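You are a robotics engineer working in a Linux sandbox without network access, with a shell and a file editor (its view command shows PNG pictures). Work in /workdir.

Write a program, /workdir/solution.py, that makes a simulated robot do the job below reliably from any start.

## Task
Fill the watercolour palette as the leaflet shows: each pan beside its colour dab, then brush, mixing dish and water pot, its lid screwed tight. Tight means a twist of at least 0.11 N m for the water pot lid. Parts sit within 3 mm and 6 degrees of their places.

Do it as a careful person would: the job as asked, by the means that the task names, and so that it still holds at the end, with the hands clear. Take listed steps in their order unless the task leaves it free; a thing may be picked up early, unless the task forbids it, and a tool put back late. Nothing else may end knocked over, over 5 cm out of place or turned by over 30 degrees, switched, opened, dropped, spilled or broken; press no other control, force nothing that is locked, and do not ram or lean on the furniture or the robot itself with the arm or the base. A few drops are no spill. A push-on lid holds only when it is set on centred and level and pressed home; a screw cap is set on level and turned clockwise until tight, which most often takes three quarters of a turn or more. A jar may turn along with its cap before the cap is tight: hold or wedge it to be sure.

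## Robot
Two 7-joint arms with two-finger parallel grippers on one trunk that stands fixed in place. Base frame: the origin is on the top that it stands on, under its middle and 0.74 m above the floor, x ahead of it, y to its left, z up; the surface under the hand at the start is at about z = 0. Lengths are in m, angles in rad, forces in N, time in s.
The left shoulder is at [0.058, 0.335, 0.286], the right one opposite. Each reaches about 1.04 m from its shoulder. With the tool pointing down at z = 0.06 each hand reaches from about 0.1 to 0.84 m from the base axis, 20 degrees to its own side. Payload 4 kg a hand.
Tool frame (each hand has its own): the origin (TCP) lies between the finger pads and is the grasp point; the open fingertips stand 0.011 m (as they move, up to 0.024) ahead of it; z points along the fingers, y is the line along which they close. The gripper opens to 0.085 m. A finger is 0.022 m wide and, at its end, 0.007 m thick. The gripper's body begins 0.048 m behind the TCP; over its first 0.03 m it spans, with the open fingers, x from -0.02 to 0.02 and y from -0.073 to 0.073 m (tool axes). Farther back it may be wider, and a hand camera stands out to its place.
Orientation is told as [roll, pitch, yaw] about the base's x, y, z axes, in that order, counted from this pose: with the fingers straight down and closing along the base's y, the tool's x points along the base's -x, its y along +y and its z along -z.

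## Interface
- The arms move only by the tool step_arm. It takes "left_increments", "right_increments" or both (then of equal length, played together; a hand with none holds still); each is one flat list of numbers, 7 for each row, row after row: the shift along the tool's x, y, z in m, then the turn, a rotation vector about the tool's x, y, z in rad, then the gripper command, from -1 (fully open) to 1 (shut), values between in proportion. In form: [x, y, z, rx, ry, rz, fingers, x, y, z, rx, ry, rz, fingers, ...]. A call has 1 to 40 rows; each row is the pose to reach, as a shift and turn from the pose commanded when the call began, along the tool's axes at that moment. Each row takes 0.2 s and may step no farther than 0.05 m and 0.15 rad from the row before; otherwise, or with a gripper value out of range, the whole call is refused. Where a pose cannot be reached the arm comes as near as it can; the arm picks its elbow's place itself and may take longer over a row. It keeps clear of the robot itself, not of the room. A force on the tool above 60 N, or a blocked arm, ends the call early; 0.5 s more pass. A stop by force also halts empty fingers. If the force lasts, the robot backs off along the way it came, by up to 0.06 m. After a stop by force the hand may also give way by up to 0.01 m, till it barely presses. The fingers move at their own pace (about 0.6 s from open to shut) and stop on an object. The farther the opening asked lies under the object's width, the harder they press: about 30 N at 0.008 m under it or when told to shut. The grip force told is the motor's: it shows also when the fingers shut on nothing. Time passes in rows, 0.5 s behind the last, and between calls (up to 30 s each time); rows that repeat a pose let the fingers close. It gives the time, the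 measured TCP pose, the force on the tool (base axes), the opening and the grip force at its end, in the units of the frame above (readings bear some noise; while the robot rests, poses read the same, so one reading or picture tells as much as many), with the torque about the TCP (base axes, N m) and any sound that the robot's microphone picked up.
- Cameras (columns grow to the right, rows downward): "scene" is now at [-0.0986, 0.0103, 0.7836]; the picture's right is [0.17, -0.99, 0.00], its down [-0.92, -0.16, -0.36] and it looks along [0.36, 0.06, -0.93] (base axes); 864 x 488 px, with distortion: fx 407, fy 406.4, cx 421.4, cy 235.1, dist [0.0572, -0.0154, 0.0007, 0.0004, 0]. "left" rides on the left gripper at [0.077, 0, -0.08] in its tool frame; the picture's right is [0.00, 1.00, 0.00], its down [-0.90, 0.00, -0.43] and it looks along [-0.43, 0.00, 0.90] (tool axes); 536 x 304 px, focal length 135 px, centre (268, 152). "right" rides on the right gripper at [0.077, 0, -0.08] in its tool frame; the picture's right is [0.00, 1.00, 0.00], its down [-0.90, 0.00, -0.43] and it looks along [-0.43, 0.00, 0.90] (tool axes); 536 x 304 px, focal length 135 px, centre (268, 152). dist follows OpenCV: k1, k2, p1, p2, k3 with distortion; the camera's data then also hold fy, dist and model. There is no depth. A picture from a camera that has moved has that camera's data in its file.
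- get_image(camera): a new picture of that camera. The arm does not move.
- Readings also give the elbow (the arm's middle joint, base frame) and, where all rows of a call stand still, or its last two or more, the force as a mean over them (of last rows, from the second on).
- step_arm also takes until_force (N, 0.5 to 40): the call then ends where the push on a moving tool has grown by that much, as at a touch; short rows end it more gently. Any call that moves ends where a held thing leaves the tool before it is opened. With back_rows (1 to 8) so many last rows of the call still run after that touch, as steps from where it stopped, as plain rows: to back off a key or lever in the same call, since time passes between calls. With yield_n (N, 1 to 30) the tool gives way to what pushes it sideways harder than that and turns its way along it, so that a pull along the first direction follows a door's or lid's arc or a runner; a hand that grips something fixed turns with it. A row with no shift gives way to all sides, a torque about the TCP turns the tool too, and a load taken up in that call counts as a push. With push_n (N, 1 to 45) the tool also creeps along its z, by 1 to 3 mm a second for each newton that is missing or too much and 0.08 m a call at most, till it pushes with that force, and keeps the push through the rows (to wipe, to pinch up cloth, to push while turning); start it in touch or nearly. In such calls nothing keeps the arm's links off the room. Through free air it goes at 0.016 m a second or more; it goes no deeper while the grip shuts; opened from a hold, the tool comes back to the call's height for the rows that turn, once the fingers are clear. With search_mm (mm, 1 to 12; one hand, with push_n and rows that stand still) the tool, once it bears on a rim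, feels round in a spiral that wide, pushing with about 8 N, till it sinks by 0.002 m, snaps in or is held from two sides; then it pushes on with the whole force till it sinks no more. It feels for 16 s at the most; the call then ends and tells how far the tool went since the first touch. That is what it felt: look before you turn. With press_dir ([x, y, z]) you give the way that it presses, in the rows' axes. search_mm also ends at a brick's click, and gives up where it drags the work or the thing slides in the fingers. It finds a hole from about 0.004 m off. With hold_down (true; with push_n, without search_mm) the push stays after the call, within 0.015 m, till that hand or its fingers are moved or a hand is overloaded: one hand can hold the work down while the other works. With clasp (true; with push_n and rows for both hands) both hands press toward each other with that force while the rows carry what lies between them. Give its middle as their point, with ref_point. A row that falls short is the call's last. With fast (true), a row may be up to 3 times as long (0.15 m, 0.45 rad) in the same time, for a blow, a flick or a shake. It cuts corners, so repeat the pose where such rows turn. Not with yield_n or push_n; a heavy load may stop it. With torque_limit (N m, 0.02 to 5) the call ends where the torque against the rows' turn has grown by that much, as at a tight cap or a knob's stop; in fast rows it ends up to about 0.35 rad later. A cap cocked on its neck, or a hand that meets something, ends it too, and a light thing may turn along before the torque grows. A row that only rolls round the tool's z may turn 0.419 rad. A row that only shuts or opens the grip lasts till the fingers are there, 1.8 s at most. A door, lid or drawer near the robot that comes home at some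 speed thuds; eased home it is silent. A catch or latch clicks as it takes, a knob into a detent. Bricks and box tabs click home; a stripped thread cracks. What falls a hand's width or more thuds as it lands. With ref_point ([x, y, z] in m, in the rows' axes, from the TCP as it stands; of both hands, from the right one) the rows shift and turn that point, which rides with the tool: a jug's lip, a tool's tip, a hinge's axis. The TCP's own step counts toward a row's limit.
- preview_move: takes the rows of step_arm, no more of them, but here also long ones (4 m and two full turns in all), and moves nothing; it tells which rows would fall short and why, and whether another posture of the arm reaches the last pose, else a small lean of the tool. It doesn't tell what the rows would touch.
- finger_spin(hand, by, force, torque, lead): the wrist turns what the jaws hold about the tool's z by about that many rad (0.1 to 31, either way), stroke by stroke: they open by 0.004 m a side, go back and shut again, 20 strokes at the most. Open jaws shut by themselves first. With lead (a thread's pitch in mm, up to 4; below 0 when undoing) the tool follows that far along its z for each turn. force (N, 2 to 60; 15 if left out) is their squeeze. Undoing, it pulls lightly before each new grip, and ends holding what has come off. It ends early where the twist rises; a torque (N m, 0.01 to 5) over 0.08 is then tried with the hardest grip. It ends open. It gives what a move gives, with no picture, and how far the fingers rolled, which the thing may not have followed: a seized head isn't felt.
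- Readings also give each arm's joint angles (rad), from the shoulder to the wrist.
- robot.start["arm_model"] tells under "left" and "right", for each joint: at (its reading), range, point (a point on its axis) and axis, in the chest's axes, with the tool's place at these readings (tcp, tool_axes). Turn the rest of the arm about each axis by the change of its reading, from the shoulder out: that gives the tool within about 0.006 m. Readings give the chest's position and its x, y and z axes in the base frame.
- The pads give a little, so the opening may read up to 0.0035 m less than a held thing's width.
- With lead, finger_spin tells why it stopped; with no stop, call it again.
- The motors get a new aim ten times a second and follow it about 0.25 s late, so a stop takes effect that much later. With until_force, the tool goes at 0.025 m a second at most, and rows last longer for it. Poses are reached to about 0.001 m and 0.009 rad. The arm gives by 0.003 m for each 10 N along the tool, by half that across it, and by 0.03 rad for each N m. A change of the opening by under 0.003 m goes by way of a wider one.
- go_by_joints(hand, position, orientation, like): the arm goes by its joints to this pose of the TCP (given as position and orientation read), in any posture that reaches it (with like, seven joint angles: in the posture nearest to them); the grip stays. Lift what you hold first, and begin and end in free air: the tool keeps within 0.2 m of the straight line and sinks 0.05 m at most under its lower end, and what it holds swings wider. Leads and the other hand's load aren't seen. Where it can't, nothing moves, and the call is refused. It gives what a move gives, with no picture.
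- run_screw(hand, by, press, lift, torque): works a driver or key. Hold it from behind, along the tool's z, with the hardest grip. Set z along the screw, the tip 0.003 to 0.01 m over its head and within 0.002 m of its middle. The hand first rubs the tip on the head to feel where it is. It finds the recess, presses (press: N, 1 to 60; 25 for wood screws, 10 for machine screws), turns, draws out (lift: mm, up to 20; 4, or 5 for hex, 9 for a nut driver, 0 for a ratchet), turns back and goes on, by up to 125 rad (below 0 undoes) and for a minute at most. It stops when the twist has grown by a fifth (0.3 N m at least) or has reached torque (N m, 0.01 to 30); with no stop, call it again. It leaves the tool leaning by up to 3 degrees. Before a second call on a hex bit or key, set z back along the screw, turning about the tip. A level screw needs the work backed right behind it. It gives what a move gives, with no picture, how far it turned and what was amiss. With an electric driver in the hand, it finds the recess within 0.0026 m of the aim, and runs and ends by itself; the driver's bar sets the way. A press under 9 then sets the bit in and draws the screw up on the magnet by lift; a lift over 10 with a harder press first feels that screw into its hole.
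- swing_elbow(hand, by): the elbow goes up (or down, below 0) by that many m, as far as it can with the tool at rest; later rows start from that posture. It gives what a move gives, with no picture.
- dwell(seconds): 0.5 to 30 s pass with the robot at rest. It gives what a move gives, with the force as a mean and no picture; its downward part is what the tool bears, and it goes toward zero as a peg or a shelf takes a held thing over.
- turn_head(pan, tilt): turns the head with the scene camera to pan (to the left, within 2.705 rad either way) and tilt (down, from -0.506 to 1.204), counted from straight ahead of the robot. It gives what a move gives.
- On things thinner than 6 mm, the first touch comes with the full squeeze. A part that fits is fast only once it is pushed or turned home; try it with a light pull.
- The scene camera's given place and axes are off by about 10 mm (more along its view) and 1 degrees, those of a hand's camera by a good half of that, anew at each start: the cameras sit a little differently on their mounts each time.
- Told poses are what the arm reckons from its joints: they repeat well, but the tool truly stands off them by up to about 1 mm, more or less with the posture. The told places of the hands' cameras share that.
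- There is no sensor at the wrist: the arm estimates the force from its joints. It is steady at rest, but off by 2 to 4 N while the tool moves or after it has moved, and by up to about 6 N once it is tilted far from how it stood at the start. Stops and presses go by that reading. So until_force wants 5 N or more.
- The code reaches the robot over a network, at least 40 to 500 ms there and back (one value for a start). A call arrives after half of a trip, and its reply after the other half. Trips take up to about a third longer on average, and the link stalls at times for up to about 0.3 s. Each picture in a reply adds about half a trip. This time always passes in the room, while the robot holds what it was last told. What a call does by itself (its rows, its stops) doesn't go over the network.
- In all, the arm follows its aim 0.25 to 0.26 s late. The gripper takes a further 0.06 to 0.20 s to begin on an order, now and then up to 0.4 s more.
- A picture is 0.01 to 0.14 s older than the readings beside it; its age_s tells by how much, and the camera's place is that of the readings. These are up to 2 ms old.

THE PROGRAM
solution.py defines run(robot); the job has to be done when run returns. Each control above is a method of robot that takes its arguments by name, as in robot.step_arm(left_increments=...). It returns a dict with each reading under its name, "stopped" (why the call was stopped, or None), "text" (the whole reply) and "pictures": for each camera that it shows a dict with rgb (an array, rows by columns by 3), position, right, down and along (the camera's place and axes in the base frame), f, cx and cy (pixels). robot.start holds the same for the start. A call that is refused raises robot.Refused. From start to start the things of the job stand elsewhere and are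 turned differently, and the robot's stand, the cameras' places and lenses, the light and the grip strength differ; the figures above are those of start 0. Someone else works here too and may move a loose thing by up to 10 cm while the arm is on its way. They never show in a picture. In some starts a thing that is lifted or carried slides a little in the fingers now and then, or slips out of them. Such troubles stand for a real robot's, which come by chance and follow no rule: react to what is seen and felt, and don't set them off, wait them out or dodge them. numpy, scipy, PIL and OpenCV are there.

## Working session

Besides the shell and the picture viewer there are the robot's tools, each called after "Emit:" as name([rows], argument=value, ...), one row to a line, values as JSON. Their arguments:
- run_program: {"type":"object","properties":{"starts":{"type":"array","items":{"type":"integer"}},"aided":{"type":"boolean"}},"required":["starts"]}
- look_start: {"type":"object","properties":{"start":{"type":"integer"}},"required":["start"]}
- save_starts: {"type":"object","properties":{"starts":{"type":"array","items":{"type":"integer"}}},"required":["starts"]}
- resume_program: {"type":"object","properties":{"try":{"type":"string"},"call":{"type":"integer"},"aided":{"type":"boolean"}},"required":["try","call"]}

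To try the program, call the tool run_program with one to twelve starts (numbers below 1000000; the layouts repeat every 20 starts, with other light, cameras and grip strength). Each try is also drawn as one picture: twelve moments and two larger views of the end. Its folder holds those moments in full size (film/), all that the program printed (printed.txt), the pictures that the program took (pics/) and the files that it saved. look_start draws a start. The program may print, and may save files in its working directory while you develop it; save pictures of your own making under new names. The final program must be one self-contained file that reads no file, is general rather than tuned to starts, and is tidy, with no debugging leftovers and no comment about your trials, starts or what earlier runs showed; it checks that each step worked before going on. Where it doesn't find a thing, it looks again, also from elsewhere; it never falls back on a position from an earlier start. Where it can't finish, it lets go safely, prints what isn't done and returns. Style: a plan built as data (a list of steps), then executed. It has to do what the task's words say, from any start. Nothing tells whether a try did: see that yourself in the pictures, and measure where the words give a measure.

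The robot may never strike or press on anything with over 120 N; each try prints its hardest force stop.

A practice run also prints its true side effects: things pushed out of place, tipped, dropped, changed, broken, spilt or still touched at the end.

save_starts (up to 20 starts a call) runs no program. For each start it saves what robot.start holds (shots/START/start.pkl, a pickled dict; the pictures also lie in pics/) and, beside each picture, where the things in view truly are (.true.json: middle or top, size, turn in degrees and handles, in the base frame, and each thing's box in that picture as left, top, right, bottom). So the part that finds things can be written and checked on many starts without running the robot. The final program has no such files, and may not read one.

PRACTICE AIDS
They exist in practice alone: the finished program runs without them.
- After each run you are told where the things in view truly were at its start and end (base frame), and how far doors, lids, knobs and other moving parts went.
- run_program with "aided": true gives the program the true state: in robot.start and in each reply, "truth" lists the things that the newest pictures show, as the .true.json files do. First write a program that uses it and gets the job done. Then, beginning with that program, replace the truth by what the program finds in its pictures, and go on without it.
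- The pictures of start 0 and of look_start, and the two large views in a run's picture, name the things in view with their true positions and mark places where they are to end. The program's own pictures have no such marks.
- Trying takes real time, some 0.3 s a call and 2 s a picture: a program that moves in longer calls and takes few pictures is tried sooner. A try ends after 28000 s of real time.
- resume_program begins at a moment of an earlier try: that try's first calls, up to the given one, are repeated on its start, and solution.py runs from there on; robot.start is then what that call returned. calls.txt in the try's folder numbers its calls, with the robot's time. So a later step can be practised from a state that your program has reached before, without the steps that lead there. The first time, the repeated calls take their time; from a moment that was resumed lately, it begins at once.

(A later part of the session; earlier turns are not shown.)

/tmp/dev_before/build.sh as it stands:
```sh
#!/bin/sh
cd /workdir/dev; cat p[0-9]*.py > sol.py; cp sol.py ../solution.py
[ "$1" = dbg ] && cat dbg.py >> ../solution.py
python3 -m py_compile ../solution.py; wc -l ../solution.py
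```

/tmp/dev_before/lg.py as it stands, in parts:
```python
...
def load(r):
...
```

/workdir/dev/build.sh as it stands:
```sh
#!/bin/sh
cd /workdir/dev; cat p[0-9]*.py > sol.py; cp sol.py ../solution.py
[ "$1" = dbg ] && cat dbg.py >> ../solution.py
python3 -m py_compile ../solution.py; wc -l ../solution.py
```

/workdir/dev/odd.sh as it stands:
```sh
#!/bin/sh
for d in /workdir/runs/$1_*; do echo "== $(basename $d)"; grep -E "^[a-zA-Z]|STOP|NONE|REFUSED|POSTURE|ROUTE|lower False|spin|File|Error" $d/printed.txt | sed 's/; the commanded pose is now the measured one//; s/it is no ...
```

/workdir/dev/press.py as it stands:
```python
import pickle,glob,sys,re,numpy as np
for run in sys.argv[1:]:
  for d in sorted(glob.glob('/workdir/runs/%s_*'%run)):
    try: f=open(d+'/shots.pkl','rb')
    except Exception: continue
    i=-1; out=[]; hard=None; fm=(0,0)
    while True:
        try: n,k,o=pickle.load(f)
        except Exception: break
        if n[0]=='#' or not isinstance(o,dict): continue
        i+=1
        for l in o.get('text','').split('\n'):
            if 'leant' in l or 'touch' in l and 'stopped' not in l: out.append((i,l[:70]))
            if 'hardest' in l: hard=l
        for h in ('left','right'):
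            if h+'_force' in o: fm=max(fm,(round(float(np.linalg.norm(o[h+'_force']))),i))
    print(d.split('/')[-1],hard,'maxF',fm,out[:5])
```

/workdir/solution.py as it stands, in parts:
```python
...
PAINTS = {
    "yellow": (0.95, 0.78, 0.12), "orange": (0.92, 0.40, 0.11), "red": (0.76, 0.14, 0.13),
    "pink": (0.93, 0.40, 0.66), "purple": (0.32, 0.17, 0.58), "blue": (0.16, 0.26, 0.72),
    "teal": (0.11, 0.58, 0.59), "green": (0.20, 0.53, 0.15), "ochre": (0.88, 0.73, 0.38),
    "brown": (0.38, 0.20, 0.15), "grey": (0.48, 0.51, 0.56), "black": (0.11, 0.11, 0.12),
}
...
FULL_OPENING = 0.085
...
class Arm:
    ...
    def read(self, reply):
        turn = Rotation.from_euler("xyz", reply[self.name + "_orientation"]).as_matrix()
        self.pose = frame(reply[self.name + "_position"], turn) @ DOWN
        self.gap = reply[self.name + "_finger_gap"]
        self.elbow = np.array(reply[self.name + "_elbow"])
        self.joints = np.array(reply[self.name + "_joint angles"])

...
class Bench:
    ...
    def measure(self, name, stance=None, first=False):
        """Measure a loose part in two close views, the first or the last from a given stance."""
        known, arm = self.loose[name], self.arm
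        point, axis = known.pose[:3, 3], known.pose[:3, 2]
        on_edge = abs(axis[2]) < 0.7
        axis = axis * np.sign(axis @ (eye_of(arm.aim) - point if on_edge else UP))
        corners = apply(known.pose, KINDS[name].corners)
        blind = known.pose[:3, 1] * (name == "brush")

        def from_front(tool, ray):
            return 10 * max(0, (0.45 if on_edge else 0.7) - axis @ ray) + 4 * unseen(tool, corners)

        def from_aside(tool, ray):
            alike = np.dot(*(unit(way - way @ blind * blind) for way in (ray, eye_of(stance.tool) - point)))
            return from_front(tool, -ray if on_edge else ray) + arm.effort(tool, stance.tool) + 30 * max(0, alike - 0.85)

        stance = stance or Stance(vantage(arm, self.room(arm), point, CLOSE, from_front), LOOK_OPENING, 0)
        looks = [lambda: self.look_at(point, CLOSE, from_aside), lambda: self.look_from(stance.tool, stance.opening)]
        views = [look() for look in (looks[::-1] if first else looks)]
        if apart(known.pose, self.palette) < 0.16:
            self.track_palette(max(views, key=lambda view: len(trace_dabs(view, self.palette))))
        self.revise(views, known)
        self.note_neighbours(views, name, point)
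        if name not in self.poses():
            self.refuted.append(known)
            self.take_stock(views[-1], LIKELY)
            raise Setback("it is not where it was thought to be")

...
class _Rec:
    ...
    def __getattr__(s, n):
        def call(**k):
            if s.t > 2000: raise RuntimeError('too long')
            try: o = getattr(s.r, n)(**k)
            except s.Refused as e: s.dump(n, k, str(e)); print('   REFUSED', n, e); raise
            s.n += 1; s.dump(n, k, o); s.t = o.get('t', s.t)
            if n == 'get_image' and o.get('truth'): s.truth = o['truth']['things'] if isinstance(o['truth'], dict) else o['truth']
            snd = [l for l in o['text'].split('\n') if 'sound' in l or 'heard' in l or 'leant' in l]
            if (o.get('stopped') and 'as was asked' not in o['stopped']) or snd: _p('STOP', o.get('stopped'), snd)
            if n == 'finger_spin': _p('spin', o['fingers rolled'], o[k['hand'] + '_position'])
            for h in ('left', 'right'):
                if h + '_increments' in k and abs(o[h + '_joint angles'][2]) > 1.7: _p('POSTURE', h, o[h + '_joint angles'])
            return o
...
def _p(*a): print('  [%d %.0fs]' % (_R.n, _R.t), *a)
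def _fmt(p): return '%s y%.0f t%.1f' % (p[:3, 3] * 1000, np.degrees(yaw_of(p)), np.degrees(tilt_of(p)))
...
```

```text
start 57: the program ran to its end; ended at 812 s after 405 calls; force stops 0; side effects: none; picture: runs/017_start57/film.png
truly, at the start (base frame, m): paint pan middle [0.489, 0.253, 0.006], turned 2.0 degrees; paint pan middle [0.246, 0.2, 0.012], turned -116.0 degrees; paint pan middle [0.149, -0.186, 0.006], turned 104.0 degrees; paint pan middle [0.327, 0.225, 0.012], turned -85.0 degrees; paint pan middle [0.253, 0.302, 0.012], turned -84.0 degrees; paint pan middle [0.321, 0.166, 0.012], turned -103.0 degrees; paint pan middle [0.539, 0.225, 0.006], turned 167.0 degrees; paint pan middle [0.28, 0.237, 0.012], turned -88.0 degrees; paint pan middle [0.196, -0.269, 0.006], turned -121.0 degrees; paint pan middle [0.383, 0.306, 0.012], turned 100.0 degrees; paint pan middle [0.565, 0.29, 0.006], turned -159.0 degrees; pocket brush middle [0.448, -0.333, 0.018], turned -83.0 degrees; square water pot middle [0.358, -0.259, 0.024], turned -83.0 degrees; mixing dish middle [0.395, -0.414, 0.014], turned 46.0 degrees; water pot lid middle [0.356, -0.328, 0.012], turned -173.0 degrees; palette leaflet middle [0.62, -0.022, 0.133], turned -92.0 degrees
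truly, at the end (base frame, m): paint pan middle [0.341, 0.044, 0.024], turned 90.0 degrees; paint pan middle [0.341, 0.021, 0.024], turned 90.0 degrees; paint pan middle [0.341, -0.002, 0.024], turned 90.0 degrees; paint pan middle [0.341, -0.025, 0.024], turned -90.0 degrees; paint pan middle [0.341, -0.048, 0.024], turned -90.0 degrees; paint pan middle [0.341, -0.072, 0.024], turned -90.0 degrees; paint pan middle [0.279, 0.045, 0.024], turned -91.0 degrees; paint pan middle [0.279, 0.022, 0.024], turned 90.0 degrees; paint pan middle [0.278, -0.001, 0.024], turned -90.0 degrees; paint pan middle [0.278, -0.025, 0.024], turned -90.0 degrees; paint pan middle [0.279, -0.048, 0.024], turned -90.0 degrees; paint pan middle [0.279, -0.071, 0.024], turned 90.0 degrees; pocket brush middle [0.31, -0.023, 0.03], turned -90.0 degrees; square water pot middle [0.342, -0.127, 0.036], turned -88.0 degrees; mixing dish middle [0.278, -0.127, 0.026], turned 109.0 degrees; water pot lid middle [0.342, -0.127, 0.053], turned 40.0 degrees
                                                                                                                                                                                                                                                                                                                                                                                                                                                                                                                                                                                                                                                                                                                                                                                                                                                                                                                                                                                                                                                                                                                                                                                                                                                                                                                                                                                                          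                                                                                                                                                                                                                                                                                                                                                                                                                                                                                                                                                                                                                                                                                                                                                                                                                                                                                                                                                                                                                                                                                                                                                   
calls 405 sim 812.2 real 1378 cpu 120

start 59: the program ran to its end; ended at 885 s after 489 calls; force stops 0; side effects: none; picture: runs/017_start59/film.png
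truly, at the start (base frame, m): paint pan middle [0.373, 0.314, 0.012], turned 22.0 degrees; paint pan middle [0.226, 0.282, 0.012], turned -61.0 degrees; paint pan middle [0.288, -0.181, 0.012], turned 27.0 degrees; paint pan middle [0.33, 0.325, 0.012], turned -81.0 degrees; paint pan middle [0.179, 0.367, 0.006], turned -70.0 degrees; paint pan middle [0.205, -0.359, 0.006], turned -148.0 degrees; paint pan middle [0.335, 0.221, 0.012], turned 65.0 degrees; paint pan middle [0.453, 0.231, 0.012], turned -23.0 degrees; paint pan middle [0.252, 0.325, 0.012], turned -81.0 degrees; paint pan middle [0.239, -0.219, 0.012], turned 165.0 degrees; paint pan middle [0.33, 0.397, 0.012], turned -95.0 degrees; paint pan middle [0.455, 0.379, 0.011], turned -126.0 degrees; pocket brush middle [0.413, -0.235, 0.018], turned -90.0 degrees; square water pot middle [0.339, -0.131, 0.024], turned -10.0 degrees; mixing dish middle [0.333, -0.297, 0.014], turned -90.0 degrees; water pot lid middle [0.357, -0.237, 0.012], turned -169.0 degrees
truly, at the end (base frame, m): paint pan middle [0.343, 0.144, 0.024], turned 89.0 degrees; paint pan middle [0.342, 0.122, 0.024], turned -90.0 degrees; paint pan middle [0.342, 0.098, 0.024], turned 89.0 degrees; paint pan middle [0.342, 0.076, 0.024], turned -91.0 degrees; paint pan middle [0.341, 0.052, 0.024], turned -91.0 degrees; paint pan middle [0.341, 0.028, 0.024], turned -91.0 degrees; paint pan middle [0.28, 0.145, 0.024], turned -91.0 degrees; paint pan middle [0.28, 0.122, 0.024], turned -90.0 degrees; paint pan middle [0.28, 0.099, 0.024], turned -91.0 degrees; paint pan middle [0.28, 0.076, 0.024], turned 89.0 degrees; paint pan middle [0.279, 0.053, 0.024], turned -91.0 degrees; paint pan middle [0.279, 0.03, 0.024], turned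 90.0 degrees; pocket brush middle [0.31, 0.078, 0.03], turned -91.0 degrees; square water pot middle [0.342, -0.027, 0.036], turned -1.0 degrees; mixing dish middle [0.278, -0.026, 0.026], turned -80.0 degrees; water pot lid middle [0.342, -0.027, 0.053], turned 20.0 degrees
                                                                                                                                                                                                                                                                                                                                                                                                                                                                                                                                                                                                                                                                                                                                                                                                                                                                                                                                                                                                                                                                                                                                                                                                                                                                                                                                                                                                                                                                                                                                                                                                                                                                                                                                                                                                                                                                                                                                                                                                                                                                                                                                                                                                           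                                                                                                                                                                                                                                                                                                                                                  
calls 489 sim 884.5 real 1522 cpu 142
```

```bash
cd /workdir; sed -i 's/| sed .s\/; the commanded/| grep -vE "^calls|twist at the wrist|The palette is filled|spin 9" &/' dev/odd.sh; dev/odd.sh 017 170 14; grep -L "The palette is filled" runs/017_*/printed.txt; dev/py press.py 017 | awk '{printf "%s; ", $0}'
```

```text
== 017_start101
== 017_start51
  [147 328s] measure pink NONE at [280.4 361.7  12.1] y11 t0.3| err [ 53.4 -53.3   0.1] y27 true t0
put pink: gone
  [182 397s] ROUTE gap 1 at 4/6 left [  58.6 -204.    72.8] y50 t15.0 solid [  86.9 -341.1  494.5] [ 65.  65. 243.]
  [184 399s] ROUTE gap 1 at 0/9 left [  58.5 -203.9   80. ] y50 t15.0 solid [  86.9 -341.1  494.5] [ 65.  65. 243.]
== 017_start55
  [277 530s] ROUTE gap 0 at 2/4 left [99.8 -6.1 51.3] y178 t0.0 solid [5. 0. 0.] [ 70.  30. 100.]
== 017_start57
  [249 503s] STOP stopped in row 8 (left hand): the held thing left the tool []
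put grey: stopped in row 8 (left hand): the held thing left the tool
  [253 508s] measure grey NONE at [345.4 179.7  12. ] y0 t0.0| err [ -29.6 -103.3    0. ] y-10 true t0
put grey: gone
== 017_start59
  [57 135s] measure pink NONE at [330.5 325.7  12.1] y7 t0.5| err [-42.5  11.7   0.1] y-15 true t0
  [131 256s] measure pink NONE at [330.5 325.7  12.1] y7 t0.5| err [  0.5 -71.3   0.1] y12 true t0
put pink: gone
  [161 306s] STOP stopped in row 10 (left hand): the held thing left the tool []
put blue: stopped in row 10 (left hand): the held thing left the tool
  [166 312s] measure blue NONE at [ 252.2 -184.8   12. ] y0 t0.0| err [13.2 34.2  0. ] y15 true t0
put blue: gone
  [211 399s] ROUTE gap -2 at 6/8 left [478.4 227.3  74.3] y79 t20.2 solid [598.8  10.5 124.7] [ 25. 216. 155.]
  [315 558s] STOP stopped in row 10 (left hand): the held thing left the tool []
put ochre: stopped in row 10 (left hand): the held thing left the tool
== 017_start60
== 017_start62
== 017_start63
== 017_start72
== 017_start74
put red: gone
== 017_start84
== 017_start93
  [129 290s] measure black NONE at [307.2 271.1  12. ] y108 t0.0| err [0.2 0.1 0. ] y-2 true t0
017_start101 None maxF (6, 297) []; 017_start51 None maxF (5, 388) []; 017_start55 None maxF (5, 347) []; 017_start57 None maxF (6, 197) []; 017_start59 None maxF (6, 473) []; 017_start60 None maxF (6, 222) []; 017_start62 None maxF (8, 299) []; 017_start63 None maxF (7, 174) []; 017_start72 None maxF (5, 250) []; 017_start74 None maxF (5, 399) []; 017_start84 None maxF (5, 242) []; 017_start93 None maxF (5, 137) []; 
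```

```bash
cd /workdir/dev && cat > x_drop.py <<'EOF'

import random as _rnd
_follow = Arm.follow; _DROPPED = set()
def _follow2(s, poses, stride=0.045, **o):
    poses = list(poses); load = _J.load
    if load and s is _J.arm and len(poses) > 6 and not o and load.name not in _DROPPED:
        _DROPPED.add(load.name); rnd = _rnd.Random(int(_R.t * 10) + _R.n)
        if rnd.random() < (0.3 if load.name in PAINTS else 0.6):
            k = rnd.randint(4, len(poses) - 1)
            if k > 14: _follow(s, poses[:k - 8], stride); poses = poses[k - 8:]; k = 8
            rows = s.rows(poses[:k], stride)
            for row in rows[-2:]: row[6] = 1 - 2 * (load.width + 0.005) / FULL_OPENING
            s.read(s.robot.step_arm(**{s.name + "_increments": [float(x) for r in rows for x in r]})); s.aim = s.pose
            _follow(s, [s.aim] * 3); _p('DROP', load.name, _fmt(s.aim @ load.pose))
            return "dropped"
    return _follow(s, poses, stride, **o)
Arm.follow = _follow2
ATTEMPTS = 20
EOF
./build.sh dbg; sed -i 's/if s.t > 2000/if s.t > 2600/' ../solution.py; cat x_drop.py >> ../solution.py; python3 -m py_compile ../solution.py
```

```text
2060 ../solution.py
```

Emit:
run_program(starts=[22,23,25,26,27,28,29,30,32,36,38,41], aided=true)

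```text
start 22: the program ran to its end; ended at 1170 s after 580 calls; force stops 0; side effects: none; picture: runs/018_start22/film.png
truly, at the start (base frame, m): paint pan middle [0.425, 0.321, 0.012], turned -65.0 degrees; paint pan middle [0.197, 0.326, 0.006], turned 2.0 degrees; paint pan middle [0.271, -0.178, 0.012], turned -138.0 degrees; paint pan middle [0.346, 0.339, 0.012], turned 70.0 degrees; paint pan middle [0.28, 0.388, 0.012], turned 55.0 degrees; paint pan middle [0.13, -0.278, 0.006], turned -116.0 degrees; paint pan middle [0.381, 0.292, 0.012], turned 165.0 degrees; paint pan middle [0.457, 0.272, 0.011], turned 53.0 degrees; paint pan middle [0.253, 0.318, 0.012], turned -79.0 degrees; paint pan middle [0.136, -0.131, 0.006], turned -118.0 degrees; paint pan middle [0.329, 0.393, 0.012], turned -94.0 degrees; paint pan middle [0.586, 0.396, 0.006], turned 13.0 degrees; pocket brush middle [0.42, -0.236, 0.018], turned -91.0 degrees; square water pot middle [0.379, -0.167, 0.024], turned 16.0 degrees; mixing dish middle [0.355, -0.32, 0.014], turned 25.0 degrees; water pot lid middle [0.292, -0.234, 0.012], turned 128.0 degrees
truly, at the end (base frame, m): paint pan middle [0.341, 0.144, 0.024], turned -90.0 degrees; paint pan middle [0.342, 0.121, 0.024], turned -90.0 degrees; paint pan middle [0.341, 0.098, 0.024], turned -90.0 degrees; paint pan middle [0.341, 0.075, 0.024], turned -90.0 degrees; paint pan middle [0.341, 0.052, 0.024], turned 90.0 degrees; paint pan middle [0.341, 0.029, 0.024], turned 90.0 degrees; paint pan middle [0.279, 0.145, 0.024], turned 90.0 degrees; paint pan middle [0.279, 0.121, 0.024], turned -90.0 degrees; paint pan middle [0.279, 0.098, 0.024], turned -90.0 degrees; paint pan middle [0.278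, 0.075, 0.024], turned -90.0 degrees; paint pan middle [0.278, 0.052, 0.024], turned -90.0 degrees; paint pan middle [0.279, 0.028, 0.024], turned -91.0 degrees; pocket brush middle [0.31, 0.077, 0.03], turned -90.0 degrees; square water pot middle [0.342, -0.028, 0.036], turned 91.0 degrees; mixing dish middle [0.278, -0.027, 0.026], turned -43.0 degrees; water pot lid middle [0.342, -0.028, 0.053], turned -34.0 degrees
                                                                                                                                                                                                                                                                                                                                                                                                                                                                                                                                                                                                                                                                                                                                                                                                                                                                                                                                                                                                                                                                                                                                                                                                                                                                                                                                                                                                                                                                                                                                                                                                                                                                                                                                                                                                                                                                                                                                                                                                                                                      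                                                                                                                                                                                                                                                                                                                                                                                                                                                                                                      
calls 580 sim 1170.5 real 2076 cpu 280

start 23: the program ran to its end; ended at 940 s after 453 calls; force stops 0; side effects: none; picture: runs/018_start23/film.png
truly, at the start (base frame, m): paint pan middle [0.532, 0.283, 0.006], turned 27.0 degrees; paint pan middle [0.286, 0.196, 0.012], turned -38.0 degrees; paint pan middle [0.142, -0.155, 0.006], turned 80.0 degrees; paint pan middle [0.331, 0.297, 0.012], turned -179.0 degrees; paint pan middle [0.229, 0.319, 0.012], turned 161.0 degrees; paint pan middle [0.26, -0.356, 0.012], turned 32.0 degrees; paint pan middle [0.371, 0.239, 0.012], turned 2.0 degrees; paint pan middle [0.449, 0.184, 0.012], turned 58.0 degrees; paint pan middle [0.28, 0.252, 0.012], turned -18.0 degrees; paint pan middle [0.256, -0.281, 0.012], turned -118.0 degrees; paint pan middle [0.367, 0.382, 0.012], turned -136.0 degrees; paint pan middle [0.605, 0.285, 0.006], turned 138.0 degrees; pocket brush middle [0.418, -0.287, 0.018], turned -95.0 degrees; square water pot middle [0.345, -0.196, 0.024], turned -95.0 degrees; mixing dish middle [0.312, -0.337, 0.014], turned 175.0 degrees; water pot lid middle [0.357, -0.253, 0.012], turned 177.0 degrees
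truly, at the end (base frame, m): paint pan middle [0.341, 0.095, 0.024], turned -90.0 degrees; paint pan middle [0.341, 0.072, 0.024], turned -90.0 degrees; paint pan middle [0.341, 0.049, 0.024], turned 90.0 degrees; paint pan middle [0.341, 0.025, 0.024], turned 90.0 degrees; paint pan middle [0.341, 0.002, 0.024], turned 90.0 degrees; paint pan middle [0.341, -0.022, 0.024], turned 90.0 degrees; paint pan middle [0.279, 0.095, 0.024], turned -90.0 degrees; paint pan middle [0.279, 0.071, 0.024], turned 90.0 degrees; paint pan middle [0.279, 0.048, 0.024], turned -90.0 degrees; paint pan middle [0.279, 0.025, 0.024], turned 90.0 degrees; paint pan middle [0.279, 0.002, 0.024], turned -90.0 degrees; paint pan middle [0.279, -0.022, 0.024], turned 90.0 degrees; pocket brush middle [0.311, 0.028, 0.03], turned -90.0 degrees; square water pot middle [0.342, -0.077, 0.036], turned -89.0 degrees; mixing dish middle [0.278, -0.077, 0.026], turned 165.0 degrees; water pot lid middle [0.342, -0.077, 0.053], turned 8.0 degrees
                                                                                                                                                                                                                                                                                                                                                                                                                                                                                                                                                                                                                                                                                                                                                                                                                                                                                                                                                                                                                                                                                                                                                                                                                                                                                                                                                                                                                   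                                                                                                                                                                                                                                                                                                                                                                                                                                                                                                                                                                                                                                                                                                                                                                                                                                                                                                                                                                                                                                                                                                                                          
calls 453 sim 940.0 real 1631 cpu 144

start 25: the program ran to its end; ended at 1761 s after 725 calls; force stops 0; side effects: tee yellow was pushed out of place; picture: runs/018_start25/film.png
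truly, at the start (base frame, m): paint pan middle [0.388, 0.433, 0.012], turned 46.0 degrees; paint pan middle [0.21, 0.25, 0.006], turned -168.0 degrees; paint pan middle [0.141, -0.081, 0.006], turned 134.0 degrees; paint pan middle [0.305, 0.399, 0.012], turned -59.0 degrees; paint pan middle [0.079, -0.108, 0.006], turned 159.0 degrees; paint pan middle [0.274, 0.324, 0.012], turned 78.0 degrees; paint pan middle [0.444, 0.361, 0.012], turned -134.0 degrees; paint pan middle [0.254, 0.377, 0.012], turned -134.0 degrees; paint pan middle [0.193, -0.123, 0.009], turned 139.0 degrees; paint pan middle [0.323, 0.518, 0.012], turned -60.0 degrees; paint pan middle [0.433, 0.476, 0.012], turned -73.0 degrees; pocket brush middle [0.413, -0.135, 0.018], turned -90.0 degrees; square water pot middle [0.282, -0.059, 0.024], turned 33.0 degrees; mixing dish middle [0.29, -0.293, 0.008], turned -113.0 degrees; water pot lid middle [0.301, -0.147, 0.012], turned -46.0 degrees; paint parts board middle [0.33, 0.425, 0.005], turned -90.0 degrees
truly, at the end (base frame, m): paint pan middle [0.342, 0.245, 0.024], turned -90.0 degrees; paint pan middle [0.342, 0.222, 0.024], turned 90.0 degrees; paint pan middle [0.342, 0.199, 0.024], turned 89.0 degrees; paint pan middle [0.342, 0.175, 0.024], turned 90.0 degrees; paint pan middle [0.342, 0.151, 0.024], turned -90.0 degrees; paint pan middle [0.342, 0.128, 0.024], turned -90.0 degrees; paint pan middle [0.279, 0.245, 0.024], turned 90.0 degrees; paint pan middle [0.28, 0.222, 0.024], turned -90.0 degrees; paint pan middle [0.28, 0.199, 0.024], turned 90.0 degrees; paint pan middle [0.28, 0.175, 0.024], turned 90.0 degrees; paint pan middle [0.279, 0.152, 0.024], turned -90.0 degrees; paint pan middle [0.279, 0.129, 0.024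], turned -90.0 degrees; pocket brush middle [0.311, 0.179, 0.03], turned -90.0 degrees; square water pot middle [0.282, -0.059, 0.024], turned 33.0 degrees; mixing dish middle [0.284, -0.163, 0.023], turned -110.0 degrees; water pot lid middle [0.301, -0.147, 0.012], turned -46.0 degrees
                                                                                                                                                                                                                                                                                                                                                                                                                                                                                                                                                                                                                                                                                                                                                                                                                                                                                                                                                                                                                                                                                                                                                                                                                                                                                                                                                                                                                                                                                                                                                                                                                                                                                                                                                                                                                                                                                                                                                                                                                                                                                                                                                                                              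                                                                                                                                                                                                                                                                                                                                                              
calls 725 sim 1761.0 real 3326 cpu 790

start 26: the program ran to its end; ended at 2569 s after 1111 calls; force stops 0; side effects: tee yellow was pushed out of place; picture: runs/018_start26/film.png
truly, at the start (base frame, m): paint pan middle [0.446, 0.397, 0.012], turned -162.0 degrees; paint pan middle [0.164, 0.288, 0.006], turned -29.0 degrees; paint pan middle [0.177, -0.022, 0.006], turned -174.0 degrees; paint pan middle [0.34, 0.429, 0.012], turned 30.0 degrees; paint pan middle [0.271, -0.287, 0.006], turned -76.0 degrees; paint pan middle [0.32, 0.31, 0.012], turned 92.0 degrees; paint pan middle [0.389, 0.313, 0.012], turned -174.0 degrees; paint pan middle [0.153, 0.419, 0.006], turned 80.0 degrees; paint pan middle [0.18, -0.118, 0.006], turned -94.0 degrees; paint pan middle [0.283, 0.475, 0.012], turned 117.0 degrees; paint pan middle [0.387, 0.47, 0.012], turned -174.0 degrees; pocket brush middle [0.416, -0.125, 0.018], turned -89.0 degrees; square water pot middle [0.355, -0.027, 0.024], turned -113.0 degrees; mixing dish middle [0.408, -0.3, 0.008], turned 64.0 degrees; water pot lid middle [0.307, -0.142, 0.012], turned -162.0 degrees; paint parts board middle [0.333, -0.116, 0.01], turned -89.0 degrees
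truly, at the end (base frame, m): paint pan middle [0.341, 0.245, 0.024], turned 89.0 degrees; paint pan middle [0.341, 0.221, 0.024], turned -90.0 degrees; paint pan middle [0.341, 0.198, 0.024], turned 90.0 degrees; paint pan middle [0.34, 0.175, 0.024], turned -90.0 degrees; paint pan middle [0.34, 0.151, 0.024], turned -90.0 degrees; paint pan middle [0.341, 0.128, 0.024], turned -91.0 degrees; paint pan middle [0.279, 0.245, 0.024], turned 89.0 degrees; paint pan middle [0.278, 0.221, 0.024], turned -90.0 degrees; paint pan middle [0.278, 0.199, 0.024], turned -90.0 degrees; paint pan middle [0.278, 0.175, 0.024], turned -90.0 degrees; paint pan middle [0.278, 0.152, 0.024], turned -90.0 degrees; paint pan middle [0.278, 0.129, 0.024], turned -90.0 degrees; pocket brush middle [0.309, 0.177, 0.03], turned -90.0 degrees; square water pot middle [0.341, 0.073, 0.036], turned -91.0 degrees; mixing dish middle [0.278, 0.074, 0.026], turned 122.0 degrees; water pot lid middle [0.341, 0.073, 0.053], turned 34.0 degrees
                                                                                                                                                                                                                                                                                                                                                                                                                                                                                                                                                                                                                                                                                                                                                                                                                                                                                                                                                                                                                                                                                                                                                                                                                                                                                                                                                                                                                     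                                                                                                                                                                                                                                                                                                                                                                                                                                                                                                                                                                                                                                                                                                                                                                                                                                                                                                                                                                                                                                                                                                                                      
calls 1111 sim 2568.8 real 4174 cpu 525

start 27: the program ran to its end; ended at 1009 s after 444 calls; force stops 0; side effects: none; picture: runs/018_start27/film.png
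truly, at the start (base frame, m): paint pan middle [0.463, 0.214, 0.012], turned -104.0 degrees; paint pan middle [0.209, 0.127, 0.01], turned 134.0 degrees; paint pan middle [0.241, -0.223, 0.012], turned 1.0 degrees; paint pan middle [0.311, 0.207, 0.012], turned 50.0 degrees; paint pan middle [0.104, 0.218, 0.006], turned 165.0 degrees; paint pan middle [0.312, -0.405, 0.012], turned 19.0 degrees; paint pan middle [0.377, 0.112, 0.012], turned 77.0 degrees; paint pan middle [0.456, 0.154, 0.012], turned -101.0 degrees; paint pan middle [0.266, 0.247, 0.012], turned 112.0 degrees; paint pan middle [0.184, -0.241, 0.006], turned 45.0 degrees; paint pan middle [0.351, 0.314, 0.012], turned 63.0 degrees; paint pan middle [0.46, 0.302, 0.012], turned -1.0 degrees; pocket brush middle [0.439, -0.322, 0.018], turned -90.0 degrees; square water pot middle [0.359, -0.237, 0.024], turned -90.0 degrees; mixing dish middle [0.359, -0.384, 0.014], turned -90.0 degrees; water pot lid middle [0.36, -0.293, 0.012], turned -93.0 degrees
truly, at the end (base frame, m): paint pan middle [0.341, 0.045, 0.024], turned -90.0 degrees; paint pan middle [0.341, 0.022, 0.024], turned 90.0 degrees; paint pan middle [0.341, -0.002, 0.024], turned 90.0 degrees; paint pan middle [0.341, -0.025, 0.024], turned -90.0 degrees; paint pan middle [0.341, -0.049, 0.024], turned -90.0 degrees; paint pan middle [0.341, -0.071, 0.024], turned 90.0 degrees; paint pan middle [0.279, 0.045, 0.024], turned 90.0 degrees; paint pan middle [0.279, 0.021, 0.024], turned 90.0 degrees; paint pan middle [0.278, -0.002, 0.024], turned 90.0 degrees; paint pan middle [0.279, -0.025, 0.024], turned 90.0 degrees; paint pan middle [0.278, -0.048, 0.024], turned -90.0 degrees; paint pan middle [0.279, -0.072, 0.024], turned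 -90.0 degrees; pocket brush middle [0.31, -0.021, 0.03], turned -90.0 degrees; square water pot middle [0.342, -0.127, 0.036], turned 179.0 degrees; mixing dish middle [0.278, -0.127, 0.026], turned -38.0 degrees; water pot lid middle [0.342, -0.127, 0.053], turned 122.0 degrees
                                                                                                                                                                                                                                                                                                                                                                                                                                                                                                                                                                                                                                                                                                                                                                                                                                                                                                                                                                                                                                                                                                                                                                                                                                                                                                                                                                                                                                                                                                                                                                                                                                                                                                                                                                                                                                                                                                                                                                                                                                                                                                                                                                                                       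                                                                                                                                                                                                                                                                                                                                                     
calls 444 sim 1008.4 real 1622 cpu 142

start 28: the program ran to its end; ended at 1000 s after 478 calls; force stops 0; side effects: none; picture: runs/018_start28/film.png
truly, at the start (base frame, m): paint pan middle [0.441, 0.32, 0.012], turned -23.0 degrees; paint pan middle [0.221, 0.284, 0.012], turned -132.0 degrees; paint pan middle [0.304, -0.164, 0.012], turned 115.0 degrees; paint pan middle [0.33, 0.325, 0.012], turned -81.0 degrees; paint pan middle [0.262, 0.383, 0.012], turned 52.0 degrees; paint pan middle [0.119, -0.195, 0.006], turned -85.0 degrees; paint pan middle [0.376, 0.288, 0.012], turned 81.0 degrees; paint pan middle [0.431, 0.139, 0.006], turned 172.0 degrees; paint pan middle [0.252, 0.325, 0.012], turned -81.0 degrees; paint pan middle [0.2, -0.195, 0.006], turned -142.0 degrees; paint pan middle [0.323, 0.408, 0.012], turned -2.0 degrees; paint pan middle [0.519, 0.368, 0.006], turned -15.0 degrees; pocket brush middle [0.426, -0.266, 0.018], turned -95.0 degrees; square water pot middle [0.385, -0.171, 0.024], turned 39.0 degrees; mixing dish middle [0.357, -0.307, 0.014], turned 87.0 degrees; water pot lid middle [0.348, -0.245, 0.012], turned -95.0 degrees
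truly, at the end (base frame, m): paint pan middle [0.341, 0.144, 0.024], turned -91.0 degrees; paint pan middle [0.342, 0.122, 0.024], turned 89.0 degrees; paint pan middle [0.341, 0.098, 0.024], turned 89.0 degrees; paint pan middle [0.341, 0.074, 0.024], turned -91.0 degrees; paint pan middle [0.341, 0.051, 0.024], turned 89.0 degrees; paint pan middle [0.341, 0.029, 0.024], turned -91.0 degrees; paint pan middle [0.279, 0.145, 0.024], turned -91.0 degrees; paint pan middle [0.279, 0.122, 0.024], turned -91.0 degrees; paint pan middle [0.279, 0.099, 0.024], turned -91.0 degrees; paint pan middle [0.278, 0.075, 0.024], turned -91.0 degrees; paint pan middle [0.278, 0.052, 0.024], turned -91.0 degrees; paint pan middle [0.278, 0.029, 0.024], turned -91.0 degrees; pocket brush middle [0.309, 0.077, 0.03], turned -91.0 degrees; square water pot middle [0.341, -0.027, 0.036], turned 90.0 degrees; mixing dish middle [0.277, -0.027, 0.026], turned 122.0 degrees; water pot lid middle [0.341, -0.027, 0.053], turned -14.0 degrees
                                                                                                                                                                                                                                                                                                                                                                                                                                                                                                                                                                                                                                                                                                                                                                                                                                                                                                                                                                                                                                                                                                                                                                                                                                                                                                                                                                                                                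                                                                                                                                                                                                                                                                                                                                                                                                                                                                                                                                                                                                                                                                                                                                                                                                                                                                                                                                                                                                                                                                                                                                             
calls 478 sim 999.4 real 1623 cpu 144

start 29: the program ran to its end; ended at 1215 s after 612 calls; force stops 0; side effects: none; picture: runs/018_start29/film.png
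truly, at the start (base frame, m): paint pan middle [0.408, 0.425, 0.012], turned -93.0 degrees; paint pan middle [0.195, 0.303, 0.006], turned 1.0 degrees; paint pan middle [0.225, -0.083, 0.012], turned -149.0 degrees; paint pan middle [0.277, 0.419, 0.012], turned -165.0 degrees; paint pan middle [0.088, -0.146, 0.006], turned 179.0 degrees; paint pan middle [0.269, 0.341, 0.012], turned 172.0 degrees; paint pan middle [0.442, 0.379, 0.012], turned 139.0 degrees; paint pan middle [0.163, 0.503, 0.006], turned -171.0 degrees; paint pan middle [0.22, -0.176, 0.012], turned 67.0 degrees; paint pan middle [0.31, 0.485, 0.012], turned -101.0 degrees; paint pan middle [0.386, 0.478, 0.012], turned 120.0 degrees; pocket brush middle [0.415, -0.154, 0.018], turned -84.0 degrees; square water pot middle [0.314, -0.061, 0.024], turned 133.0 degrees; mixing dish middle [0.366, -0.237, 0.014], turned -156.0 degrees; water pot lid middle [0.374, -0.139, 0.012], turned -2.0 degrees; palette leaflet middle [0.592, 0.044, 0.133], turned -88.0 degrees
truly, at the end (base frame, m): paint pan middle [0.339, 0.245, 0.024], turned 91.0 degrees; paint pan middle [0.339, 0.221, 0.024], turned -90.0 degrees; paint pan middle [0.339, 0.198, 0.024], turned 90.0 degrees; paint pan middle [0.34, 0.175, 0.024], turned 90.0 degrees; paint pan middle [0.339, 0.152, 0.024], turned 90.0 degrees; paint pan middle [0.34, 0.128, 0.024], turned -90.0 degrees; paint pan middle [0.277, 0.245, 0.024], turned 90.0 degrees; paint pan middle [0.277, 0.222, 0.024], turned 91.0 degrees; paint pan middle [0.277, 0.198, 0.024], turned 90.0 degrees; paint pan middle [0.277, 0.175, 0.024], turned -89.0 degrees; paint pan middle [0.277, 0.152, 0.024], turned 90.0 degrees; paint pan middle [0.278, 0.129, 0.024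], turned -90.0 degrees; pocket brush middle [0.309, 0.177, 0.03], turned -90.0 degrees; square water pot middle [0.341, 0.073, 0.036], turned -178.0 degrees; mixing dish middle [0.277, 0.072, 0.026], turned 4.0 degrees; water pot lid middle [0.341, 0.073, 0.053], turned -165.0 degrees
                                                                                                                                                                                                                                                                                                                                                                                                                                                                                                                                                                                                                                                                                                                                                                                                                                                                                                                                                                                                                                                                                                                                                                                                                                                                                                                                                                                                                                                                                                                                                                                                                                                                                                                                                                                                                                                                                                                                                                                                                                                                                                                                                                                                 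                                                                                                                                                                                                                                                                                                                                                           
calls 612 sim 1215.1 real 2186 cpu 283

start 30: the program ran to its end; ended at 2605 s after 1043 calls; force stops 0; side effects: tee yellow was pushed out of place; picture: runs/018_start30/film.png
truly, at the start (base frame, m): paint pan middle [0.402, 0.285, 0.012], turned 176.0 degrees; paint pan middle [0.127, 0.238, 0.006], turned 94.0 degrees; paint pan middle [0.149, -0.095, 0.006], turned -11.0 degrees; paint pan middle [0.327, 0.295, 0.012], turned 90.0 degrees; paint pan middle [0.275, 0.465, 0.006], turned 72.0 degrees; paint pan middle [0.152, -0.349, 0.006], turned 141.0 degrees; paint pan middle [0.292, 0.227, 0.012], turned 108.0 degrees; paint pan middle [0.368, 0.234, 0.012], turned -160.0 degrees; paint pan middle [0.212, 0.305, 0.012], turned -75.0 degrees; paint pan middle [0.242, -0.181, 0.012], turned -179.0 degrees; paint pan middle [0.355, 0.386, 0.012], turned -81.0 degrees; paint pan middle [0.463, 0.406, 0.006], turned -167.0 degrees; pocket brush middle [0.413, -0.235, 0.018], turned -90.0 degrees; square water pot middle [0.333, -0.15, 0.024], turned -90.0 degrees; mixing dish middle [0.264, -0.305, 0.014], turned 41.0 degrees; water pot lid middle [0.339, -0.207, 0.012], turned 171.0 degrees
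truly, at the end (base frame, m): paint pan middle [0.402, 0.313, 0.012], turned 60.0 degrees; paint pan middle [0.341, 0.122, 0.024], turned 90.0 degrees; paint pan middle [0.149, -0.095, 0.006], turned -11.0 degrees; paint pan middle [0.327, 0.295, 0.012], turned 90.0 degrees; paint pan middle [0.275, 0.465, 0.006], turned 72.0 degrees; paint pan middle [0.152, -0.349, 0.006], turned 141.0 degrees; paint pan middle [0.292, 0.227, 0.012], turned 108.0 degrees; paint pan middle [0.368, 0.234, 0.012], turned -160.0 degrees; paint pan middle [0.212, 0.305, 0.012], turned -75.0 degrees; paint pan middle [0.242, -0.181, 0.012], turned -179.0 degrees; paint pan middle [0.355, 0.386, 0.012], turned -81.0 degrees; paint pan middle [0.463, 0.406, 0.006], turned -167.0 degrees; pocket brush middle [0.413, -0.235, 0.018], turned -90.0 degrees; square water pot middle [0.333, -0.15, 0.024], turned -90.0 degrees; mixing dish middle [0.264, -0.305, 0.014], turned 41.0 degrees; water pot lid middle [0.339, -0.207, 0.012], turned 171.0 degrees
                                                                                                                                                                                                                                                                                                                                                                                                                                                                                                                                                                                                                                                                                                                                                                                                                                                                                                                                                                                                                                                                                                                                                                                                                                                                                                                                                                                                          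                                                                                                                                                                                                                                                                                                                                                                                                                                                                                                                                                                                                                                                                                                                                                                                                                                                                                                                                                                                                                                                                                                                                                 
calls 1043 sim 2604.7 real 3781 cpu 533

start 32: the program ran to its end; ended at 2256 s after 948 calls; force stops 0; side effects: none; picture: runs/018_start32/film.png
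truly, at the start (base frame, m): paint pan middle [0.348, 0.192, 0.012], turned 82.0 degrees; paint pan middle [0.08, 0.178, 0.006], turned 74.0 degrees; paint pan middle [0.162, -0.259, 0.01], turned 48.0 degrees; paint pan middle [0.298, 0.219, 0.012], turned 95.0 degrees; paint pan middle [0.199, 0.332, 0.012], turned 78.0 degrees; paint pan middle [0.228, -0.426, 0.012], turned -166.0 degrees; paint pan middle [0.264, 0.177, 0.012], turned 126.0 degrees; paint pan middle [0.372, 0.133, 0.012], turned 70.0 degrees; paint pan middle [0.099, 0.248, 0.006], turned -79.0 degrees; paint pan middle [0.222, -0.369, 0.012], turned 120.0 degrees; paint pan middle [0.303, 0.269, 0.012], turned 65.0 degrees; paint pan middle [0.463, 0.222, 0.006], turned -106.0 degrees; pocket brush middle [0.369, -0.357, 0.018], turned -94.0 degrees; square water pot middle [0.296, -0.267, 0.024], turned -94.0 degrees; mixing dish middle [0.285, -0.413, 0.014], turned -94.0 degrees; water pot lid middle [0.291, -0.339, 0.012], turned -94.0 degrees
truly, at the end (base frame, m): paint pan middle [0.292, 0.044, 0.024], turned 88.0 degrees; paint pan middle [0.292, 0.021, 0.024], turned 88.0 degrees; paint pan middle [0.292, -0.002, 0.024], turned 89.0 degrees; paint pan middle [0.292, -0.025, 0.024], turned 89.0 degrees; paint pan middle [0.291, -0.048, 0.024], turned 89.0 degrees; paint pan middle [0.29, -0.072, 0.024], turned -91.0 degrees; paint pan middle [0.23, 0.045, 0.024], turned 89.0 degrees; paint pan middle [0.23, 0.022, 0.024], turned 89.0 degrees; paint pan middle [0.229, -0.001, 0.024], turned -91.0 degrees; paint pan middle [0.229, -0.024, 0.024], turned 89.0 degrees; paint pan middle [0.228, -0.048, 0.024], turned 89.0 degrees; paint pan middle [0.228, -0.07, 0.024], turned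 -91.0 degrees; pocket brush middle [0.26, -0.022, 0.03], turned -91.0 degrees; square water pot middle [0.291, -0.128, 0.036], turned 89.0 degrees; mixing dish middle [0.227, -0.126, 0.026], turned -33.0 degrees; water pot lid middle [0.291, -0.128, 0.053], turned 123.0 degrees
                                                                                                                                                                                                                                                                                                                                                                                                                                                                                                                                                                                                                                                                                                                                                                                                                                                                                                                                                                                                                                                                                                                                                                                                                                                                                                                                                                                                                                                                                                                                                                                                                                                                                                                                                                                                                                                                                                                                                                                                                                                                                                                                                                                                        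                                                                                                                                                                                                                                                                                                                                                    
calls 948 sim 2256.2 real 3635 cpu 551

start 36: the program ran to its end; ended at 2444 s after 1096 calls; force stops 0; side effects: none; picture: runs/018_start36/film.png
truly, at the start (base frame, m): paint pan middle [0.46, 0.229, 0.01], turned -32.0 degrees; paint pan middle [0.205, 0.183, 0.011], turned 135.0 degrees; paint pan middle [0.165, -0.259, 0.006], turned -53.0 degrees; paint pan middle [0.349, 0.271, 0.012], turned 173.0 degrees; paint pan middle [0.266, 0.377, 0.012], turned 135.0 degrees; paint pan middle [0.283, -0.461, 0.006], turned 19.0 degrees; paint pan middle [0.36, 0.189, 0.012], turned -171.0 degrees; paint pan middle [0.429, 0.106, 0.006], turned -6.0 degrees; paint pan middle [0.202, 0.23, 0.01], turned 158.0 degrees; paint pan middle [0.235, -0.286, 0.012], turned -42.0 degrees; paint pan middle [0.321, 0.364, 0.012], turned 25.0 degrees; paint pan middle [0.415, 0.303, 0.012], turned -25.0 degrees; pocket brush middle [0.413, -0.285, 0.018], turned -90.0 degrees; square water pot middle [0.306, -0.201, 0.024], turned -65.0 degrees; mixing dish middle [0.322, -0.344, 0.014], turned 44.0 degrees; water pot lid middle [0.35, -0.259, 0.012], turned 164.0 degrees
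truly, at the end (base frame, m): paint pan middle [0.341, 0.094, 0.024], turned -90.0 degrees; paint pan middle [0.341, 0.072, 0.024], turned 90.0 degrees; paint pan middle [0.341, 0.049, 0.024], turned 90.0 degrees; paint pan middle [0.341, 0.025, 0.024], turned 90.0 degrees; paint pan middle [0.34, 0.001, 0.024], turned 90.0 degrees; paint pan middle [0.341, -0.021, 0.024], turned 90.0 degrees; paint pan middle [0.279, 0.095, 0.024], turned -90.0 degrees; paint pan middle [0.278, 0.072, 0.024], turned -90.0 degrees; paint pan middle [0.279, 0.049, 0.024], turned -90.0 degrees; paint pan middle [0.278, 0.026, 0.024], turned 90.0 degrees; paint pan middle [0.278, 0.002, 0.024], turned -90.0 degrees; paint pan middle [0.278, -0.021, 0.024], turned 89.0 degrees; pocket brush middle [0.31, 0.028, 0.03], turned -90.0 degrees; square water pot middle [0.342, -0.077, 0.036], turned 1.0 degrees; mixing dish middle [0.278, -0.077, 0.026], turned 92.0 degrees; water pot lid middle [0.342, -0.077, 0.053], turned -62.0 degrees
                                                                                                                                                                                                                                                                                                                                                                                                                                                                                                                                                                                                                                                                                                                                                                                                                                                                                                                                                                                                                                                                                                                                                                                                                                                                                                                                                                                                                      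                                                                                                                                                                                                                                                                                                                                                                                                                                                                                                                                                                                                                                                                                                                                                                                                                                                                                                                                                                                                                                                                                                                                     
calls 1096 sim 2443.7 real 3781 cpu 489

start 38: the program ran to its end; ended at 2573 s after 1158 calls; force stops 0; side effects: tee yellow was pushed out of place; picture: runs/018_start38/film.png
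truly, at the start (base frame, m): paint pan middle [0.408, 0.225, 0.012], turned -93.0 degrees; paint pan middle [0.116, 0.09, 0.006], turned -150.0 degrees; paint pan middle [0.191, -0.097, 0.006], turned 105.0 degrees; paint pan middle [0.299, 0.242, 0.012], turned -176.0 degrees; paint pan middle [0.128, 0.23, 0.006], turned 102.0 degrees; paint pan middle [0.233, -0.423, 0.012], turned 101.0 degrees; paint pan middle [0.316, 0.167, 0.012], turned -121.0 degrees; paint pan middle [0.373, 0.147, 0.012], turned -86.0 degrees; paint pan middle [0.239, 0.187, 0.012], turned 161.0 degrees; paint pan middle [0.146, -0.206, 0.006], turned -156.0 degrees; paint pan middle [0.33, 0.297, 0.012], turned -95.0 degrees; paint pan middle [0.363, 0.258, 0.012], turned 106.0 degrees; pocket brush middle [0.43, -0.371, 0.018], turned -95.0 degrees; square water pot middle [0.288, -0.265, 0.024], turned 43.0 degrees; mixing dish middle [0.346, -0.426, 0.014], turned -95.0 degrees; water pot lid middle [0.28, -0.32, 0.012], turned 103.0 degrees
truly, at the end (base frame, m): paint pan middle [0.341, 0.045, 0.024], turned -90.0 degrees; paint pan middle [0.341, 0.022, 0.024], turned 90.0 degrees; paint pan middle [0.341, -0.002, 0.024], turned 90.0 degrees; paint pan middle [0.341, -0.025, 0.024], turned -90.0 degrees; paint pan middle [0.341, -0.048, 0.024], turned 90.0 degrees; paint pan middle [0.341, -0.071, 0.024], turned -90.0 degrees; paint pan middle [0.279, 0.045, 0.024], turned 90.0 degrees; paint pan middle [0.279, 0.022, 0.024], turned -90.0 degrees; paint pan middle [0.279, -0.001, 0.024], turned 90.0 degrees; paint pan middle [0.279, -0.021, 0.029], turned -94.0 degrees; paint pan middle [0.279, -0.048, 0.024], turned -90.0 degrees; paint pan middle [0.363, 0.258, 0.012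], turned 106.0 degrees; square water pot middle [0.288, -0.265, 0.024], turned 43.0 degrees; water pot lid middle [0.28, -0.32, 0.012], turned 103.0 degrees; yellow t-shirt middle [0.407, -0.409, 0.026], its own corners (two of the hem, then the upper outer ends) [[0.261, -0.44, 0.011], [0.408, -0.471, 0.013], [0.462, -0.497, 0.024], [0.301, -0.505, 0.008]], the middle of its top edge [0.503, -0.489, 0.024], 34% lying open; paint parts board middle [0.349, -0.354, 0.01], turned -95.0 degrees
                                                                                                                                                                                                                                                                                                                                                                                                                                                                                                                                                                                                                                                                                                                                                                                                                                                                                                                                                                                                                                                                                                                                                                                                                                                                                                                                                                                                                                                                                                                                                                                                                                                                                                                                                                                                                                                                                                                                                                              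                                                                                                                                                                                                                                                                                                                                                                                                                                                                                                                                                                             
calls 1158 sim 2572.8 real 4214 cpu 571

start 41: the program ran to its end; ended at 1560 s after 704 calls; force stops 0; side effects: none; picture: runs/018_start41/film.png
truly, at the start (base frame, m): paint pan middle [0.431, 0.247, 0.012], turned 90.0 degrees; paint pan middle [0.2, 0.155, 0.01], turned 95.0 degrees; paint pan middle [0.168, -0.25, 0.006], turned -178.0 degrees; paint pan middle [0.352, 0.197, 0.012], turned -109.0 degrees; paint pan middle [0.065, 0.232, 0.006], turned 21.0 degrees; paint pan middle [0.376, -0.504, 0.006], turned 64.0 degrees; paint pan middle [0.289, 0.175, 0.012], turned -68.0 degrees; paint pan middle [0.433, 0.174, 0.012], turned -23.0 degrees; paint pan middle [0.192, 0.214, 0.006], turned -85.0 degrees; paint pan middle [0.228, -0.34, 0.012], turned -165.0 degrees; paint pan middle [0.296, 0.297, 0.012], turned -119.0 degrees; paint pan middle [0.376, 0.303, 0.012], turned 159.0 degrees; pocket brush middle [0.427, -0.324, 0.018], turned -92.0 degrees; square water pot middle [0.326, -0.252, 0.024], turned 10.0 degrees; mixing dish middle [0.345, -0.383, 0.014], turned -92.0 degrees; water pot lid middle [0.382, -0.308, 0.012], turned 26.0 degrees
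truly, at the end (base frame, m): paint pan middle [0.34, 0.044, 0.024], turned 90.0 degrees; paint pan middle [0.34, 0.021, 0.024], turned -90.0 degrees; paint pan middle [0.34, -0.002, 0.024], turned -90.0 degrees; paint pan middle [0.34, -0.025, 0.024], turned 89.0 degrees; paint pan middle [0.34, -0.049, 0.024], turned 90.0 degrees; paint pan middle [0.34, -0.072, 0.024], turned 90.0 degrees; paint pan middle [0.278, 0.045, 0.024], turned -91.0 degrees; paint pan middle [0.278, 0.021, 0.024], turned -90.0 degrees; paint pan middle [0.277, -0.001, 0.024], turned -90.0 degrees; paint pan middle [0.278, -0.025, 0.024], turned -90.0 degrees; paint pan middle [0.278, -0.048, 0.024], turned -90.0 degrees; paint pan middle [0.277, -0.071, 0.024], turned 89.0 degrees; pocket brush middle [0.309, -0.022, 0.03], turned -90.0 degrees; square water pot middle [0.34, -0.127, 0.036], turned -90.0 degrees; mixing dish middle [0.277, -0.127, 0.026], turned 171.0 degrees; water pot lid middle [0.34, -0.127, 0.053], turned -126.0 degrees
                                                                                                                                                                                                                                                                                                                                                                                                                                                                                                                                                                                                                                                                                                                                                                                                                                                                                                                                                                                                                                                                                                                                                                                                                                                                                                                                                                                                               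                                                                                                                                                                                                                                                                                                                                                                                                                                                                                                                                                                                                                                                                                                                                                                                                                                                                                                                                                                                                                                                                                                                                             
calls 704 sim 1560.1 real 2525 cpu 314
```

```bash
cd /workdir; for d in runs/018_*; do echo "== $(basename $d) $(grep -c 'The palette is filled' $d/printed.txt)"; grep -E "DROP" $d/printed.txt | awk '{printf "%s@%s ", $4, $2}' ; echo; grep -E "^(put|inspect|Not done|Runtime)" $d/printed.txt | grep -v ": dropped" | sed 's/it is not where it was thought to be/gone/' | cut -c1-60 | sort | uniq -c | awk '$1>1' | tr -s ' ' | tr '\n' ';'; echo; done; dev/py press.py 018 | cut -c1-200
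```

```text
== 018_start22 1
yellow@178s] ochre@502s] grey@582s] brush@731s] dish@914s] lid@1078s] 

== 018_start23 1
yellow@165s] brown@528s] brush@710s] 

== 018_start25 0
orange@124s] pink@364s] blue@464s] ochre@679s] dish@914s] 
 15 put dish: gone; 3 put dish: the fingers did not close on it;
== 018_start26 1
red@321s] pink@466s] green@586s] ochre@749s] grey@848s] black@1205s] lid@2438s] 
 6 put black: gone; 6 put grey: gone; 3 put ochre: gone;
== 018_start27 1
teal@486s] pot@842s] 

== 018_start28 1
black@580s] dish@737s] lid@836s] 

== 018_start29 1
orange@136s] yellow@273s] red@367s] purple@436s] teal@619s] grey@811s] brown@925s] dish@1062s] 

== 018_start30 0
orange@131s] yellow@188s] 
 14 put yellow: gone; 3 put yellow: it is not to be seen;
== 018_start32 1
red@220s] purple@288s] black@646s] pot@1991s] lid@2154s] 
 3 put black: gone; 2 put black: it is not to be seen;
== 018_start36 1
red@263s] ochre@538s] brown@640s] black@796s] brush@2123s] pot@2212s] lid@2262s] 
 6 put black: gone; 2 put black: it is not to be seen;
== 018_start38 0
yellow@149s] brown@480s] 
 15 put brown: gone; 4 put brown: it is not to be seen;
== 018_start41 1
orange@137s] yellow@239s] red@322s] ochre@636s] grey@808s] black@929s] dish@1321s] pot@1425s] 
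 2 put black: gone; 3 put brush: the fingers met something on the way down;
018_start22 None maxF (7, 337) []
018_start23 None maxF (6, 313) []
018_start25 None maxF (6, 247) []
018_start26 None maxF (8, 981) []
018_start27 None maxF (5, 323) []
018_start28 None maxF (6, 441) []
018_start29 None maxF (4, 351) []
018_start30 None maxF (5, 975) []
018_start32 None maxF (5, 215) []
018_start36 None maxF (5, 1069) []
018_start38 None maxF (5, 85) []
018_start41 None maxF (5, 487) []
```

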